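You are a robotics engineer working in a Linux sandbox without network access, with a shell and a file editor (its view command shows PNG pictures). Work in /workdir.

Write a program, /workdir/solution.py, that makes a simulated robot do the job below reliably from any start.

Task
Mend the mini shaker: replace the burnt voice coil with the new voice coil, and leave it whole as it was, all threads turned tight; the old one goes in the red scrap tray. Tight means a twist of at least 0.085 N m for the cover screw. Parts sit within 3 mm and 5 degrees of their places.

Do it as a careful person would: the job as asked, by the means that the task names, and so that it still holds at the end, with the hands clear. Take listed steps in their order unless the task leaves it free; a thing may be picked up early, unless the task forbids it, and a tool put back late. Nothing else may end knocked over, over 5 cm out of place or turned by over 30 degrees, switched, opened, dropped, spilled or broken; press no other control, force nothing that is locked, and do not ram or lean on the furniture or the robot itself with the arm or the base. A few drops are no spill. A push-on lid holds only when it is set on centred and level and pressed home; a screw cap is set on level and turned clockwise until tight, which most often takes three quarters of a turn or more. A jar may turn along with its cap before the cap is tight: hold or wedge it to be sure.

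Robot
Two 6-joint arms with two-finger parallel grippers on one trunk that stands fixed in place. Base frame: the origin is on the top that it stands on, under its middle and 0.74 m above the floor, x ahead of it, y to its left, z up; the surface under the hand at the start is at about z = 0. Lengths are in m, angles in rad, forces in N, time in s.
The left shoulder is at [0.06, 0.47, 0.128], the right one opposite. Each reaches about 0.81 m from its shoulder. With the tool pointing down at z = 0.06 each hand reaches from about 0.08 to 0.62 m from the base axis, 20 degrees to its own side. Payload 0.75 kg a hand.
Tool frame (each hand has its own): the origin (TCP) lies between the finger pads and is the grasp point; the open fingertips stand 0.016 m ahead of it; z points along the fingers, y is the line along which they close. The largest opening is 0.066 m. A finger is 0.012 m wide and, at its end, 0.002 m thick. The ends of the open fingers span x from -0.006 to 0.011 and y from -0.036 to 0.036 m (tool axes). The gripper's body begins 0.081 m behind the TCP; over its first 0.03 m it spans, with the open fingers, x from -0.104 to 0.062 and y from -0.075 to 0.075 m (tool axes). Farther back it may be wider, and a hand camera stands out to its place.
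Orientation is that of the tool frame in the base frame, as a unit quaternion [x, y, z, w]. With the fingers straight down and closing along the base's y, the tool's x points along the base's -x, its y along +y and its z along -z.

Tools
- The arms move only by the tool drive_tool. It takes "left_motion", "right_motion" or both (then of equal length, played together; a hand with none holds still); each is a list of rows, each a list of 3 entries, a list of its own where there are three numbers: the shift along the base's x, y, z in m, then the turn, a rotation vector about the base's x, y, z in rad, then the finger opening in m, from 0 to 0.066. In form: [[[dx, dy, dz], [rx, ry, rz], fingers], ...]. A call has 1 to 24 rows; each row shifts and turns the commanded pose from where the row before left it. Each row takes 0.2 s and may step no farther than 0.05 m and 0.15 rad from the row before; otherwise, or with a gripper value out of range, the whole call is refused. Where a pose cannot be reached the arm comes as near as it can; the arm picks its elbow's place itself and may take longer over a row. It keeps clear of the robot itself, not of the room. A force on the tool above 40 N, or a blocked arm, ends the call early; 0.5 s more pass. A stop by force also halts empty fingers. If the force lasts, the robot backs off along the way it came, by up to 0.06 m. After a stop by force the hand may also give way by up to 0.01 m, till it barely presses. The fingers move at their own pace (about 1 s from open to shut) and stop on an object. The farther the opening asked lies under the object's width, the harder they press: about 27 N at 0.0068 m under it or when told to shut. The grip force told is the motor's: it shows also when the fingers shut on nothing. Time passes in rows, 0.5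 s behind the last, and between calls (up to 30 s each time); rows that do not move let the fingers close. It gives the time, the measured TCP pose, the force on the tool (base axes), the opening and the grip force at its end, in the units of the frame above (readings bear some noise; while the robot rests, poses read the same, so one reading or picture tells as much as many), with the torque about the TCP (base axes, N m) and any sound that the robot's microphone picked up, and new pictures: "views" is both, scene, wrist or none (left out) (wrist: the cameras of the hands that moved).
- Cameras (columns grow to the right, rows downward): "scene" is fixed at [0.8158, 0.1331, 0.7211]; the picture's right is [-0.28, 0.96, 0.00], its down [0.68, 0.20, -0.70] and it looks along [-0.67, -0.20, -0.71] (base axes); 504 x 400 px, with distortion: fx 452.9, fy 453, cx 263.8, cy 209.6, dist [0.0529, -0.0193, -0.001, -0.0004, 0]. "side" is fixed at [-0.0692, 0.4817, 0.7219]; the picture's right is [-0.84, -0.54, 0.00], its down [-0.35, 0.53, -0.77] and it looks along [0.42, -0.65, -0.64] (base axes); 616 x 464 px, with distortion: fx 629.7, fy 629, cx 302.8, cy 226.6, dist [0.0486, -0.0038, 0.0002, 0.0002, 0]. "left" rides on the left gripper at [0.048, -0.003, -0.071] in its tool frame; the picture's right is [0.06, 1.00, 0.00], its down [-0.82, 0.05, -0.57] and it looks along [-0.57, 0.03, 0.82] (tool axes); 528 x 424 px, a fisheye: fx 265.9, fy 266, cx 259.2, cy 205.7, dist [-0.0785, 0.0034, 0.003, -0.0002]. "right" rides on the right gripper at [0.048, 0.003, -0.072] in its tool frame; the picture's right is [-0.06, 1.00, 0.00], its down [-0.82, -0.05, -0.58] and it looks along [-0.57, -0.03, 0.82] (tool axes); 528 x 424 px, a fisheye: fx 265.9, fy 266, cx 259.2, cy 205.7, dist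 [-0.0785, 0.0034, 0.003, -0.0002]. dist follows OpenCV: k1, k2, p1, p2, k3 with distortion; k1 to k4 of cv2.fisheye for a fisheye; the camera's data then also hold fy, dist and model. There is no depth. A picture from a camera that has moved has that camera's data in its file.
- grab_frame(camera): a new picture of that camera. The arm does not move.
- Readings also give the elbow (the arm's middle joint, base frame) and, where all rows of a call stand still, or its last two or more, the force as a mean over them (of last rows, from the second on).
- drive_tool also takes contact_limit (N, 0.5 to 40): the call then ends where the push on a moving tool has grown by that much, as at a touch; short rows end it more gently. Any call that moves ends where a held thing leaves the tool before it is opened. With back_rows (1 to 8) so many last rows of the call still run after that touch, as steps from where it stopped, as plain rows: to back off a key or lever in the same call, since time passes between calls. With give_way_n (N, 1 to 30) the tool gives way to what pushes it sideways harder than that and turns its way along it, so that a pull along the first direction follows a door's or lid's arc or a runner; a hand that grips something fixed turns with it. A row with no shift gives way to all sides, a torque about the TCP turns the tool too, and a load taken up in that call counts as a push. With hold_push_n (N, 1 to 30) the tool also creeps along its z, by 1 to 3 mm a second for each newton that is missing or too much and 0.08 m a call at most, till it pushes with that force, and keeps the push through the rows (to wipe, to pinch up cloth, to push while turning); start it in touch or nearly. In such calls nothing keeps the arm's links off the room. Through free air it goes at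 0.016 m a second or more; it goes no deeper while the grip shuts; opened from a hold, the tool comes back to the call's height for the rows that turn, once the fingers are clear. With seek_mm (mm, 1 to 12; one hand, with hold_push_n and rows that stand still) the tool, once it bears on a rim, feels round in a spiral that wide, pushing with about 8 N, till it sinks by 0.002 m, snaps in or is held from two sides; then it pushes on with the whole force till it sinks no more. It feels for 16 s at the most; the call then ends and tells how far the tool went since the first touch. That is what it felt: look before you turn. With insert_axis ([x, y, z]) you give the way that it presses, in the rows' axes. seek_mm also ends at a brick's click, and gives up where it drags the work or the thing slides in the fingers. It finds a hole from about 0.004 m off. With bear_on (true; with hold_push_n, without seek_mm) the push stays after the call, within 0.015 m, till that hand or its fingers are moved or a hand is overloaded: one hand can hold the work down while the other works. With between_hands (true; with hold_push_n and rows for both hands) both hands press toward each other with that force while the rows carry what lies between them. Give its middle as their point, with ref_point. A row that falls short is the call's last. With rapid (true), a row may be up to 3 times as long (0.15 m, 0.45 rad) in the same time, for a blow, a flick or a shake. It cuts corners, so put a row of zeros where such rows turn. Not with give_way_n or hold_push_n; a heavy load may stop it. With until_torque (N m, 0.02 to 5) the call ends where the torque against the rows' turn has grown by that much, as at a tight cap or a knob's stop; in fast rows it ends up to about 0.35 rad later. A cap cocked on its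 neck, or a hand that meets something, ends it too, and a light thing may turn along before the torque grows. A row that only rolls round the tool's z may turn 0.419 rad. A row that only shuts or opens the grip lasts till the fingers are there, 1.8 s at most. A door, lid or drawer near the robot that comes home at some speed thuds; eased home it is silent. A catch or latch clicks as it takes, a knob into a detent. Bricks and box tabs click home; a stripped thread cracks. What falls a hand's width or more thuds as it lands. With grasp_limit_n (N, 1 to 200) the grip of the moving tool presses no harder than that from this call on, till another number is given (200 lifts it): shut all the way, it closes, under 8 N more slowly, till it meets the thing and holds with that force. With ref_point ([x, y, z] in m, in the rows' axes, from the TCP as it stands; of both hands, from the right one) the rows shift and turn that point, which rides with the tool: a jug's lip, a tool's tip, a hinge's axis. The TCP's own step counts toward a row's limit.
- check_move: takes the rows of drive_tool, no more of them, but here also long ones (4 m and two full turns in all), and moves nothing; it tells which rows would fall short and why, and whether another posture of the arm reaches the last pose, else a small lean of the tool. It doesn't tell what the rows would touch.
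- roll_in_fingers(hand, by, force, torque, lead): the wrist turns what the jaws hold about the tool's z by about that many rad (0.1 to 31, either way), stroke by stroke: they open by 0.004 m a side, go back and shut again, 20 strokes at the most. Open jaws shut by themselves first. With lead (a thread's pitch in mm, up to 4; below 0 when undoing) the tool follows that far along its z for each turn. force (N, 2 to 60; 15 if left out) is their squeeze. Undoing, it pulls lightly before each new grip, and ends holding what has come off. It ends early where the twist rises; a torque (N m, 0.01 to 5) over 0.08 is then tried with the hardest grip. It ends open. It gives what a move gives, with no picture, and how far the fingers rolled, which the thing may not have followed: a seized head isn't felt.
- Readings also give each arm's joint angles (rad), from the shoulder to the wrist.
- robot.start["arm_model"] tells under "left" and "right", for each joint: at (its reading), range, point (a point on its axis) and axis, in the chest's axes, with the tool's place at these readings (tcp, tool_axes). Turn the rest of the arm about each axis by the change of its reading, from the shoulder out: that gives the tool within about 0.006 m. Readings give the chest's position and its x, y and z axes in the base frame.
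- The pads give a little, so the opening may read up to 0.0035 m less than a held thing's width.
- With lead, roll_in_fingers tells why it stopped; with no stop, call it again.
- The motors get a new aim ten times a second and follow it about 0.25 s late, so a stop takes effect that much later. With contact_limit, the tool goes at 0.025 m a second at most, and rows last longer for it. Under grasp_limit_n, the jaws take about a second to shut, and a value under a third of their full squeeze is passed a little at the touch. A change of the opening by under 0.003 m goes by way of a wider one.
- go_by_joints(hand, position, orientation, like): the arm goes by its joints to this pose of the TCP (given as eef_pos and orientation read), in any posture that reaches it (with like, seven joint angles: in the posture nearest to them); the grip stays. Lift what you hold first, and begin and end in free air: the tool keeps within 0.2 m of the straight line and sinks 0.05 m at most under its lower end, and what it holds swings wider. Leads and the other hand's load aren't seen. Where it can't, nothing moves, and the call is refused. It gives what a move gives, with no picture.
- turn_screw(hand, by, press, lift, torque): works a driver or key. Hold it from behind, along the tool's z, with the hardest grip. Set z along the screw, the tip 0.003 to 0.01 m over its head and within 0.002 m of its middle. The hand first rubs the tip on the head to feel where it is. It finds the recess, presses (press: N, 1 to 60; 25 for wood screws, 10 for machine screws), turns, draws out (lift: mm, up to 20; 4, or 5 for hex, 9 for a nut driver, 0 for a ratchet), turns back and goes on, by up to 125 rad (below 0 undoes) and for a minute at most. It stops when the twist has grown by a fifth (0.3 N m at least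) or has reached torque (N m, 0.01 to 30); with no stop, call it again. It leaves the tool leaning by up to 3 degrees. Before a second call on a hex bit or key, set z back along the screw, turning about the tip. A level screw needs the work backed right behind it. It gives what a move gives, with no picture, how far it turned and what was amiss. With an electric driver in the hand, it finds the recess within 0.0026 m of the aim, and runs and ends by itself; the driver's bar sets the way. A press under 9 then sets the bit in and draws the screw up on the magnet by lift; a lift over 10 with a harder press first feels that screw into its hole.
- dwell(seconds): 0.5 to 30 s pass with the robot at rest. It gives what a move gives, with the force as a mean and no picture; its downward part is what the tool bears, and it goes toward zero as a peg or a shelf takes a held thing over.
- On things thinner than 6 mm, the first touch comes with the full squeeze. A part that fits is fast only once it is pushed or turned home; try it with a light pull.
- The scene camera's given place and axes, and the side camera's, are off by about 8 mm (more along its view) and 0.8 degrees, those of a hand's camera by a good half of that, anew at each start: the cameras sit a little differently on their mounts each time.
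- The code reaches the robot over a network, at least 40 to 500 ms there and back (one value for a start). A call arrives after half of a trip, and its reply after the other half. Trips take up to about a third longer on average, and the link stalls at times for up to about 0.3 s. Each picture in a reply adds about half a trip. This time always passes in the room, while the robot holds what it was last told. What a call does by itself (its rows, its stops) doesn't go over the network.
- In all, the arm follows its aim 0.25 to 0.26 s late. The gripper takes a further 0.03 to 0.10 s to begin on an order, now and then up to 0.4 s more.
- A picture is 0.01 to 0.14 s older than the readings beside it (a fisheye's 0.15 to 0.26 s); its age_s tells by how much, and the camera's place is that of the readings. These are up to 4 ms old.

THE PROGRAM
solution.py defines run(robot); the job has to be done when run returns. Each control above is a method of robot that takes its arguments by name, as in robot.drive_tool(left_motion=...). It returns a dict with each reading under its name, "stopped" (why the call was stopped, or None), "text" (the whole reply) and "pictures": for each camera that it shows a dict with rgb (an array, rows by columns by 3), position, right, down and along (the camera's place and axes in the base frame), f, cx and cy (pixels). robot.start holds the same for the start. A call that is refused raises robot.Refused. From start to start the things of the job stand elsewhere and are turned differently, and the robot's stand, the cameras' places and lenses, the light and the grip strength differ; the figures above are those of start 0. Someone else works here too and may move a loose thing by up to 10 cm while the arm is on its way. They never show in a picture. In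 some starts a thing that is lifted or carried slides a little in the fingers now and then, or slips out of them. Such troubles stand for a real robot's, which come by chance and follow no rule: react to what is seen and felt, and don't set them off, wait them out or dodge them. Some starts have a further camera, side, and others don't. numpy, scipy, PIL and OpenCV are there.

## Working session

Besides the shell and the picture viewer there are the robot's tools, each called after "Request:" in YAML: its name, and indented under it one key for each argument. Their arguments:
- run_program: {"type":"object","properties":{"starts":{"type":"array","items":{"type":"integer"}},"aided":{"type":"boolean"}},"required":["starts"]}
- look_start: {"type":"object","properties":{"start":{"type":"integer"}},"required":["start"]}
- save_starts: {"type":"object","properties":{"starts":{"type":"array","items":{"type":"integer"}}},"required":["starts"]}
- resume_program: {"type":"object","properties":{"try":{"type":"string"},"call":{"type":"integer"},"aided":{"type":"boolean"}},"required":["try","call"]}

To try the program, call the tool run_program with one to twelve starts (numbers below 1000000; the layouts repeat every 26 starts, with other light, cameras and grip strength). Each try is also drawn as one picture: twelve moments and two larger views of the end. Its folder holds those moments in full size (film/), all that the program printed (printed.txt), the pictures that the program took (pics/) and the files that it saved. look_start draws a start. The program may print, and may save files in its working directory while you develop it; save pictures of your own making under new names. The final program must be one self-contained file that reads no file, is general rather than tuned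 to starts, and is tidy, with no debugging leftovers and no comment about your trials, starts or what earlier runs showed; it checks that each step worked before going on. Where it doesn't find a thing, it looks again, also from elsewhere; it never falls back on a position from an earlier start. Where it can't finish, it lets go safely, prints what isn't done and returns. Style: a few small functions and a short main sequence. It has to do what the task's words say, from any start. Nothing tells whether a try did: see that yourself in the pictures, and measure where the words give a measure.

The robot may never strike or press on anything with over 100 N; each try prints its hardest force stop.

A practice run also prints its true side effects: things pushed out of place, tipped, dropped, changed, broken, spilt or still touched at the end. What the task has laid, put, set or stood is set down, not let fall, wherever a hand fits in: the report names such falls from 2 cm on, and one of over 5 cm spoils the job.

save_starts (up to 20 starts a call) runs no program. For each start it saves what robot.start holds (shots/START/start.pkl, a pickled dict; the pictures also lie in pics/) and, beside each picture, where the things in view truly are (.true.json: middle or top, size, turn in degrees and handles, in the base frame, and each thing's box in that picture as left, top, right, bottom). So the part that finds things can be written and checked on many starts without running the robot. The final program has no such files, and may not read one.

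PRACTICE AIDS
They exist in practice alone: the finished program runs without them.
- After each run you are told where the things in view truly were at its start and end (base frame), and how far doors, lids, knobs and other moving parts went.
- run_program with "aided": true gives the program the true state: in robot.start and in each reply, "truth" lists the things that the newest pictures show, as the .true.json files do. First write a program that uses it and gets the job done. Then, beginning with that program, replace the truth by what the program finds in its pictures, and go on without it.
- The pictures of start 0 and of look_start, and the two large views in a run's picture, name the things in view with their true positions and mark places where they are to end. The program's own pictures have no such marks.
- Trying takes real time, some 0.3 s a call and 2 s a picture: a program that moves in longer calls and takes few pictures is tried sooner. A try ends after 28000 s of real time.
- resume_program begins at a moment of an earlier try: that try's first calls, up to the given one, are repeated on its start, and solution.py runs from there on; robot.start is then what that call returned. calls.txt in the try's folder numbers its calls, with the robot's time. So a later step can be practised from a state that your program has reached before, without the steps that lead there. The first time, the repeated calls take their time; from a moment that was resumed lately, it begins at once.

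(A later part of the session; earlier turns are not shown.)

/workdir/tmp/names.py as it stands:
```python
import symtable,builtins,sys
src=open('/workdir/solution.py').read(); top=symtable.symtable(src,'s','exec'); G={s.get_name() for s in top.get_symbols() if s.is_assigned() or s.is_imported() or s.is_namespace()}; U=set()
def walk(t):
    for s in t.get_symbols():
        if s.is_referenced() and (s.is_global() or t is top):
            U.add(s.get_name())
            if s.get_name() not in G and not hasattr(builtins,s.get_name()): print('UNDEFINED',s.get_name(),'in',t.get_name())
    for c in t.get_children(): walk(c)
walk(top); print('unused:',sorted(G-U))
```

View /workdir/runs/054_start153/film.png

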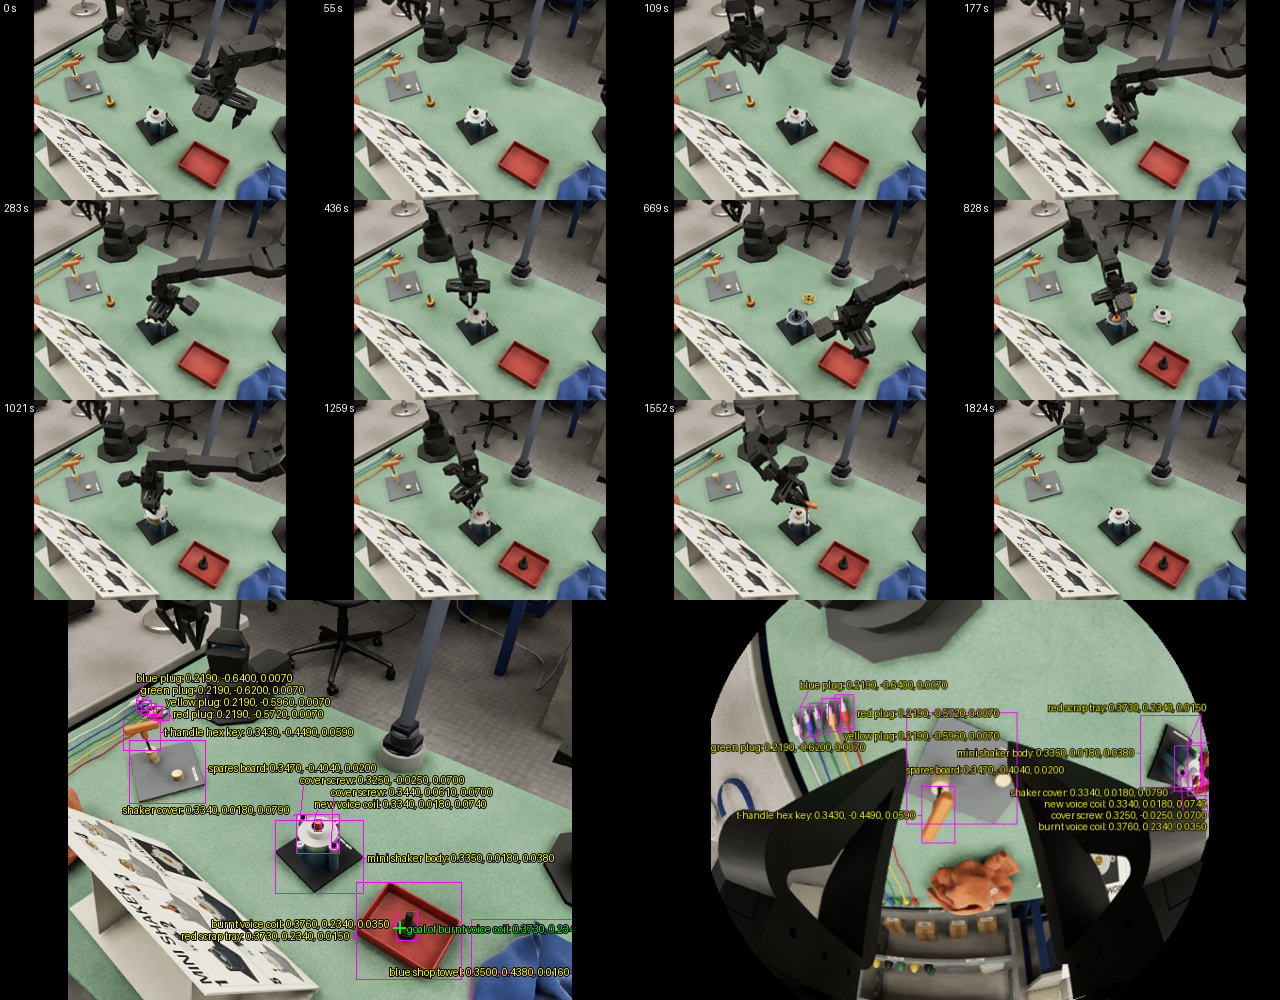

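```bash
cd /workdir; cat b.sh; wc src/*.py
```

```text
#!/bin/bash
cd /workdir/src; cat kin.py vis.py models.py hand.py bench.py carry.py screws.py main.py dev.py > ../solution.py
[ -n "$1" ] && echo "$1" >> ../solution.py
cd ..; python3 -m pyflakes solution.py 2>/dev/null; python3 tmp/names.py; [ -z "$1" ] && python3 tmp/smoke.py; true
  241  1680 13649 src/bench.py
  277  1669 13153 src/carry.py
  139  1053  8432 src/dev.py
  269  1805 15125 src/hand.py
  126   468  4152 src/kin.py
   54   219  2088 src/main.py
  201  1362 10097 src/models.py
  232  1153  9585 src/screws.py
   10    28   287 src/t1.py
   17    61   591 src/t2.py
   15   111   960 src/t3.py
   22   278  1279 src/t4.py
   27   135  1408 src/t5.py
   34   201  1885 src/t6.py
   13   110   913 src/t7.py
  259  1727 13920 src/vis.py
 1936 12060 97524 total
```

```bash
cd /workdir/src; cat kin.py vis.py
```

```text
from itertools import chain, islice, product

import cv2
import numpy as np
from scipy import ndimage
from scipy.optimize import least_squares
from scipy.spatial import ConvexHull
from scipy.spatial.transform import Rotation

# ---------------------------------------------------------------- rigid motions

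UP = np.array([0.0, 0.0, 1.0])


def rot(vector):
    return Rotation.from_rotvec(vector).as_matrix()


def rotvec(matrix):
    return Rotation.from_matrix(matrix[:3, :3]).as_rotvec()


def pose(position=(0, 0, 0), turn=np.eye(3)):
    frame = np.eye(4)
    frame[:3, :3], frame[:3, 3] = turn, position
    return frame


def inv(frame):
    return pose(-frame[:3, :3].T @ frame[:3, 3], frame[:3, :3].T)


def apply(frame, points):
    return np.asarray(points, float) @ frame[:3, :3].T + frame[:3, 3]


def nudge(frame, step):
    """The frame shifted by step[:3] and turned about its origin by step[3:], in the outer axes."""
    return pose(frame[:3, 3] + step[:3], rot(step[3:]) @ frame[:3, :3])


def gap(target, frame):
    """The step that nudges frame onto target."""
    return np.r_[target[:3, 3] - frame[:3, 3], rotvec(target[:3, :3] @ frame[:3, :3].T)]


def raised(frame, height):
    return pose(UP * height) @ frame


def turned(frame, pivot, turn):
    """The frame turned about a point by a rotation vector."""
    return pose(pivot, rot(turn)) @ pose(-np.asarray(pivot)) @ frame


def upright(position, yaw=0.0):
    return pose(position, rot(UP * yaw))


def hanging(position, yaw=0.0, pitch=0.0):
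    """A tool pose with the fingers down; pitch swings the fingertips away from the camera's side."""
    return pose(position, rot(UP * yaw) @ rot([0, np.pi - pitch, 0]))


def yaw_of(frame):
    return np.arctan2(-frame[0, 1], frame[1, 1])


def pitch_of(frame):
    return np.arctan2(-frame[2, 0], -frame[2, 2])


def facing(frame, pivot, yaw):
    """The frame turned about the vertical through a point, to that yaw."""
    return turned(frame, pivot, UP * (yaw - yaw_of(frame)))


def wrap(angle, period=2 * np.pi):
    return (angle + period / 2) % period - period / 2


def unit(vector):
    return vector / np.maximum(np.linalg.norm(vector, axis=-1, keepdims=True), 1e-12)


class Chain:
    """The kinematics of one arm, from the robot's own description of it."""

    def __init__(self, start, side):
        model = start["arm_model"][side]
        chest = pose(start["chest position"])
        self.used = [i for i, (low, high) in enumerate(model["range"]) if high > low]
        self.zero = np.array(model["at"])[self.used]
        self.limits = np.array(model["range"])[self.used]
        self.points = apply(chest, np.array(model["point"])[self.used])
        self.axes = unit(np.array(model["axis"])[self.used])
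        self.tool = chest @ pose(model["tcp"], Rotation.from_matrix(np.array(model["tool_axes"]).T).as_matrix())
        self.shoulder, self.handed = self.points[1], np.sign(self.axes[5] @ self.tool[:3, 2])

    def links(self, q):
        """The tool's pose, and each joint's point and axis."""
        frame, points, axes = np.eye(4), [], []
        for point, axis, turn in zip(self.points, self.axes, rot(self.axes * (q - self.zero)[:, None])):
            points.append(apply(frame, point))
            axes.append(frame[:3, :3] @ axis)
            frame = frame @ pose(point - turn @ point, turn)
        return frame @ self.tool, np.array(points), np.array(axes)

    def forward(self, q):
        return self.links(q)[0]

    def jacobian(self, q):
        tool, points, axes = self.links(q)
        return tool, np.vstack([np.cross(axes, tool[:3, 3] - points).T, axes.T])

    def inverse(self, target, seed):
        """The joint angles near seed that come nearest to target, the joints' limits aside."""
        q = np.array(seed, float)
        for _ in range(40):
            tool, jacobian = self.jacobian(q)
            error = gap(target, tool)
            if np.abs(error).max() < 2e-6:
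                break
            step = np.linalg.solve(jacobian.T @ jacobian + 1e-6 * np.eye(6), jacobian.T @ error)
            q += step * min(1.0, 0.4 / np.abs(step).max())
        return q


# ---------------------------------------------------------------- pictures

MAT = (0.55, 0.65, 0.55)  # every picture is scaled so that the bench mat has this colour
CONTRAST = np.array([[0.4, 0.4, 0.4], [-1.2, 2.4, -1.2], [0.8, 0.0, -0.8]])  # brightness, greenness, warmth


def mat_colour(rgb):
    lit = rgb[rgb[..., 1] > 0.2]
    green = lit[:, 1] / np.maximum(lit[:, ::2].max(1), 0.05)
    return np.median(lit[np.abs(green - np.percentile(green, 85)) < 0.04], axis=0)


class View:
    """One picture of a hand's fisheye camera; frame is the camera's pose in the base frame."""

    def __init__(self, picture):
        raw = np.asarray(picture["rgb"])[:, :, :3].astype(np.float32) / 255
        self.rgb = raw * (MAT / mat_colour(cv2.blur(raw, (5, 5))[::3, ::3])).astype(np.float32)
        self.glare = (raw[..., 1] > 0.97) & (raw.min(2) > 0.8)
        axes = np.array([picture["right"], picture["down"], picture["along"]], float).T
        self.frame = pose(picture["position"], Rotation.from_matrix(axes).as_matrix())
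        self.focal = np.array([picture["f"], picture.get("fy", picture["f"])])
        self.centre = np.array([picture["cx"], picture["cy"]])
        self.dist = np.array(picture.get("dist", np.zeros(4)), float)
        rows, columns = np.indices(self.glare.shape)
        self.hidden = np.hypot(columns - self.centre[0], rows - self.centre[1]) > 0.97 * self.focal[0]

    def bend(self, angle):
        return angle * (1 + sum(k * angle ** (2 * i + 2) for i, k in enumerate(self.dist)))

    def pixels(self, points):
        """Where points given in the camera's own axes show."""
        aside = np.maximum(np.hypot(points[..., 0], points[..., 1]), 1e-9)
        radius = self.bend(np.minimum(np.arctan2(aside, points[..., 2]), 1.6))
        return points[..., :2] * (radius / aside)[..., None] * self.focal + self.centre

    def project(self, points):
        return self.pixels(apply(inv(self.frame), points))

    def rays(self, pixels):
        """The directions of pixels in the camera's own axes."""
        flat = (np.asarray(pixels, float) - self.centre) / self.focal
        radius = np.maximum(np.linalg.norm(flat, axis=-1), 1e-9)
        table = np.linspace(0, 1.6, 800)
        angle = np.interp(radius, self.bend(table), table)
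        return np.concatenate([flat * (np.sin(angle) / radius)[..., None], np.cos(angle)[..., None]], -1)

    def on_level(self, pixels, height):
        """Where the rays of pixels meet the level plane at that height."""
        rays = self.rays(pixels) @ self.frame[:3, :3].T
        reach = (height - self.frame[2, 3]) / np.minimum(rays[..., 2], -0.02)
        return self.frame[:3, 3] + rays * reach[..., None]

    def sample(self, pixels, image=None):
        image = self.rgb if image is None else image
        flat = np.asarray(pixels, np.float32).reshape(-1, 2)
        planes = image.reshape(image.shape[:2] + (-1,))
        values = [ndimage.map_coordinates(planes[..., i], flat[:, ::-1].T, order=1, mode="nearest")
                  for i in range(planes.shape[2])]
        return np.stack(values, -1).reshape(np.shape(pixels)[:-1] + image.shape[2:])

    def shows(self, pixels):
        column, row = np.moveaxis(np.round(pixels).astype(int), -1, 0)
        height, width = self.hidden.shape
        inside = (column > 0) & (column < width - 1) & (row > 0) & (row < height - 1)
        return inside & ~self.hidden[row.clip(0, height - 1), column.clip(0, width - 1)]


# ---------------------------------------------------------------- models and their fit to a picture


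class Drum:
    """An upright cylinder of a model, with a bore if it is a ring; tones are (top, side, bore's wall)."""

    def __init__(self, x, y, radius, low, high, tones, bore=0.0):
        self.middle, self.radius, self.bore = np.array([x, y]), radius, bore
        self.low, self.high, self.tones = low, high, tones

    def span(self, eye, rays, radius):
        """Where rays enter and leave the endless cylinder of that radius."""
        start = eye[:2] - self.middle
        a = np.maximum((rays[:, :2] ** 2).sum(1), 1e-12)
        b = rays[:, :2] @ start
        square = b * b - a * (start @ start - radius ** 2)
        root = np.sqrt(np.maximum(square, 0))
        return np.where(square > 0, (-b - root) / a, np.inf), np.where(square > 0, (-b + root) / a, -np.inf)

    def hit(self, eye, rays):
        """The distance along each ray, and which of the tones it meets."""
        levels = (np.array([[self.low], [self.high]]) - eye[2]) / np.where(rays[:, 2] == 0, 1e-9, rays[:, 2])
        enter, leave = self.span(eye, rays, self.radius)
        face = (enter > levels.min(0)).astype(int)
        enter, leave = np.maximum(enter, levels.min(0)), np.minimum(leave, levels.max(0))
        if self.bore:
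            hole_in, hole_out = self.span(eye, rays, self.bore)
            through = (enter > hole_in) & (enter < hole_out)
            enter, face = np.where(through, hole_out, enter), np.where(through, 2, face)
        return np.where((enter < leave) & (enter > 0), enter, np.inf), face

    def edges(self, eye, spacing):
        """Points on the rims and outlines, and the direction of the edge at each."""
        points, along = [], []
        for radius in filter(None, (self.radius, self.bore)):
            angles = np.linspace(0, 2 * np.pi, int(np.clip(2 * np.pi * radius / spacing, 16, 100)), endpoint=False)
            out = np.c_[np.cos(angles), np.sin(angles), 0 * angles]
            for height in (self.low, self.high):
                points.append(np.r_[self.middle, height] + radius * out)
                along.append(np.cross(UP, out))
        towards = eye[:2] - self.middle
        count = int((self.high - self.low) / spacing)
        if count and np.hypot(*towards) > 1.1 * self.radius:
            for sign in (-1, 1):
                angle = np.arctan2(towards[1], towards[0]) + sign * np.arccos(self.radius / np.hypot(*towards))
                foot = self.middle + self.radius * np.array([np.cos(angle), np.sin(angle)])
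                points.append(np.c_[np.tile(foot, (count, 1)), np.linspace(self.low, self.high, count + 2)[1:-1]])
                along.append(np.tile(UP, (count, 1)))
        return np.vstack(points), np.vstack(along)


class Backdrop(Drum):
    """A drum that only lends its tone to the ground round a model."""

    def edges(self, eye, spacing):
        return np.zeros((2, 0, 3))


class Slab:
    """An upright box of a model; tones are (top, side)."""

    def __init__(self, x, y, half_x, half_y, low, high, tones, yaw=0.0):
        self.corners = np.array([[x - half_x, y - half_y, low], [x + half_x, y + half_y, high]])
        self.tones, self.turn = tones, rot(UP * yaw)

    def hit(self, eye, rays):
        rays = rays @ self.turn
        walls = (self.corners[:, None] - eye @ self.turn) / np.where(rays == 0, 1e-9, rays)
        enter, leave = walls.min(0).max(1), walls.max(0).min(1)
        return np.where((enter < leave) & (enter > 0), enter, np.inf), (walls.min(0).argmax(1) < 2).astype(int)

    def edges(self, eye, spacing):
        points, along = [], []
        for axis in (0, 1):
            ends = self.corners[:, axis]
            run = np.linspace(*ends, int((ends[1] - ends[0]) / spacing / 2) + 2)[1:-1]
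            for across in self.corners[:, 1 - axis]:
                for height in self.corners[:, 2]:
                    line = np.full((len(run), 3), height)
                    line[:, axis], line[:, 1 - axis] = run, across
                    points.append(line)
                    along.append(np.tile(np.eye(3)[axis], (len(run), 1)))
        return np.vstack(points) @ self.turn.T, np.vstack(along) @ self.turn.T


class Bar:
    """A box of a model with rounded edges, all of one tone."""

    def __init__(self, height, halves, radius, tone):
        self.middle, self.core, self.radius, self.tones = UP * height, np.array(halves) - radius, radius, (tone,)
        ball = unit(np.random.default_rng(0).normal(size=(1500, 3)))
        self.skin = self.middle + self.core * np.sign(ball) + radius * ball

    def hit(self, eye, rays):
        near = self.middle
        for _ in range(20):
            reach = ((near - eye) * rays).sum(1)
            passing = eye + rays * reach[:, None]
            near = np.clip(passing, self.middle - self.core, self.middle + self.core)
        inside = self.radius ** 2 - ((passing - near) ** 2).sum(1)
        return np.where((inside > 0) & (reach > 0), reach - np.sqrt(np.abs(inside)), np.inf), np.zeros(len(rays), int)

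    def edges(self, eye, spacing):
        seen = Rotation.align_vectors([UP], [self.middle - eye])[0].apply(self.skin - eye)
        loop = self.skin[ConvexHull(seen[:, :2] / seen[:, 2:]).vertices]
        loop = np.vstack([loop, loop[0]])
        run = np.r_[0, np.cumsum(np.linalg.norm(np.diff(loop, axis=0), axis=1))]
        stops = np.linspace(0, run[-1], 80, endpoint=False)
        along = lambda ahead: np.array([np.interp(stops + ahead, run, column) for column in loop.T]).T
        return along(0), unit(along(0.0004) - along(-0.0004))


def trace(scene, rays):
    """For rays from the camera into a scene of (solids, pose in the camera's axes): the depth, tone and owner met."""
    depth, owner = np.full(len(rays), np.inf), np.full(len(rays), -1)
    tone = np.tile(MAT, (len(rays), 1))
    for index, (solids, frame) in enumerate(scene):
        eye, local = inv(frame)[:3, 3], rays @ frame[:3, :3]
        for solid in solids:
            reach, face = solid.hit(eye, local)
            nearer = reach < depth
            depth[nearer], owner[nearer] = reach[nearer], index
            tone[nearer] = np.array(solid.tones, float)[face[nearer]]
    return depth, tone, owner


def outline(view, solids, frame, others):
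    """The model's edges that should show: their points, pixels, normals in the picture and change of tone."""
    parts = [solid.edges(inv(frame)[:3, 3], 0.002 if len(solids) > 2 else 0.001) for solid in solids]
    points, along = (np.vstack(column) for column in zip(*parts))
    seen = apply(frame, points)
    pixels = view.pixels(seen)
    normals = unit(view.pixels(apply(frame, points + 1e-4 * along)) - pixels)[:, ::-1] * [1, -1]
    scene = [(solids, frame)] + list(others)
    depth = trace(scene, unit(seen))[0]
    keep = (depth > np.linalg.norm(seen, axis=1) - 0.0008) & view.shows(pixels + 3 * normals) & view.shows(pixels - 3 * normals)
    index = np.flatnonzero(keep)
    probes = pixels[index] + np.array([-2.2, -0.3, 0.3, 2.2])[:, None, None] * normals[index]
    tones = trace(scene, view.rays(probes.reshape(-1, 2)))[1].reshape(4, -1, 3)
    near, across, far = np.linalg.norm(np.diff(tones, axis=0) @ CONTRAST.T, axis=2)
    good = (near + far < 0.25 * across) & (across > 0.2)
    return points[index[good]], pixels[index[good]], normals[index[good]], (tones[2] - tones[1])[good]


def find_edges(view, pixels, normals, change, reach):
    """How far along its normal each edge truly lies, and its strength as a share of the expected one."""
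    steps = np.arange(-reach - 2, reach + 2.01, 0.5)
    where = pixels[:, None] + steps[None, :, None] * normals[:, None]
    change = change @ CONTRAST.T
    profile = np.einsum("nsc,nc->ns", view.sample(where) @ CONTRAST.T, change / (change ** 2).sum(1, keepdims=True))
    slope = ndimage.gaussian_filter1d(profile, 1.4, axis=1, order=1, mode="nearest") * 7
    slope[~view.shows(where)] = 0
    peak = 4 + (np.minimum(slope, 0.9 + 0.1 * slope) * np.exp(-0.35 * (steps / reach) ** 2))[:, 4:-4].argmax(1)
    rows = np.arange(len(peak))
    for _ in range(2):
        peak = np.clip(peak + slope[rows[:, None], peak[:, None] + [-1, 0, 1]].argmax(1) - 1, 1, len(steps) - 2)
    before, at, after = (slope[rows, peak + k] for k in (-1, 0, 1))
    shift = np.clip(0.5 * (before - after) / np.minimum(before - 2 * at + after, -1e-9), -1, 1)
    return steps[peak] + 0.5 * shift, at


def fit_pose(view, solids, frame, spread, centre, riders, others):
    """Fits a model, whose pose in the camera's axes is about frame, to the picture's edges.

    spread tells how far the pose may be off, along and about the axes of centre, a frame within the model.
    The riders move with it and the others stand still; both may hide parts of it. Gives the pose and the share of the expected edges that were found there.
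    """
    step = np.zeros(6)
    placed = lambda step: frame @ centre @ pose(step[:3], rot(step[3:])) @ inv(centre)
    prior = np.diag(1 / np.square(spread))
    widest = np.clip(2 * max(spread[:3]) * view.focal[0] / np.linalg.norm((frame @ centre)[:3, 3]), 4, 16)
    for reach in np.r_[np.geomspace(widest, 2, 3 + int(widest > 8)), 2]:
        scene = others + [(shape, placed(step) @ local) for shape, local in riders]
        points, pixels, normals, change = outline(view, solids, placed(step), scene)
        if len(points) < 12:
            return frame, 0.0
        offset, strength = find_edges(view, pixels, normals, change, reach)
        misfit = lambda step: ((view.pixels(apply(placed(step), points)) - pixels) * normals).sum(1) - offset
        slopes = np.array([(misfit(step + 1e-6 * axis) + offset) / 1e-6 for axis in np.eye(6)]).T
        slopes = np.c_[slopes, -change.mean(1)]
        begin, bloom = step.copy(), 0.0
        for width in np.array([3, 2, 1.4, 1, 1]) * max(0.4, reach / 6):
            residual = slopes @ np.r_[step - begin, bloom] - offset
            weight = (strength > 0.25) / (1 + (residual / width) ** 2) / (2 * width) ** 2
            normal = slopes.T @ (slopes * weight[:, None]) + np.diag(np.r_[np.diag(prior), 1 / 0.3 ** 2])
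            pull = slopes.T @ (weight * residual) + np.r_[prior @ step, (bloom - 0.3) / 0.3 ** 2]
            update = np.linalg.solve(normal, pull)
            step, bloom = step - update[:6], bloom - update[6]
    return placed(step), np.mean((strength > 0.25) & (np.abs(residual) < 0.8))
```

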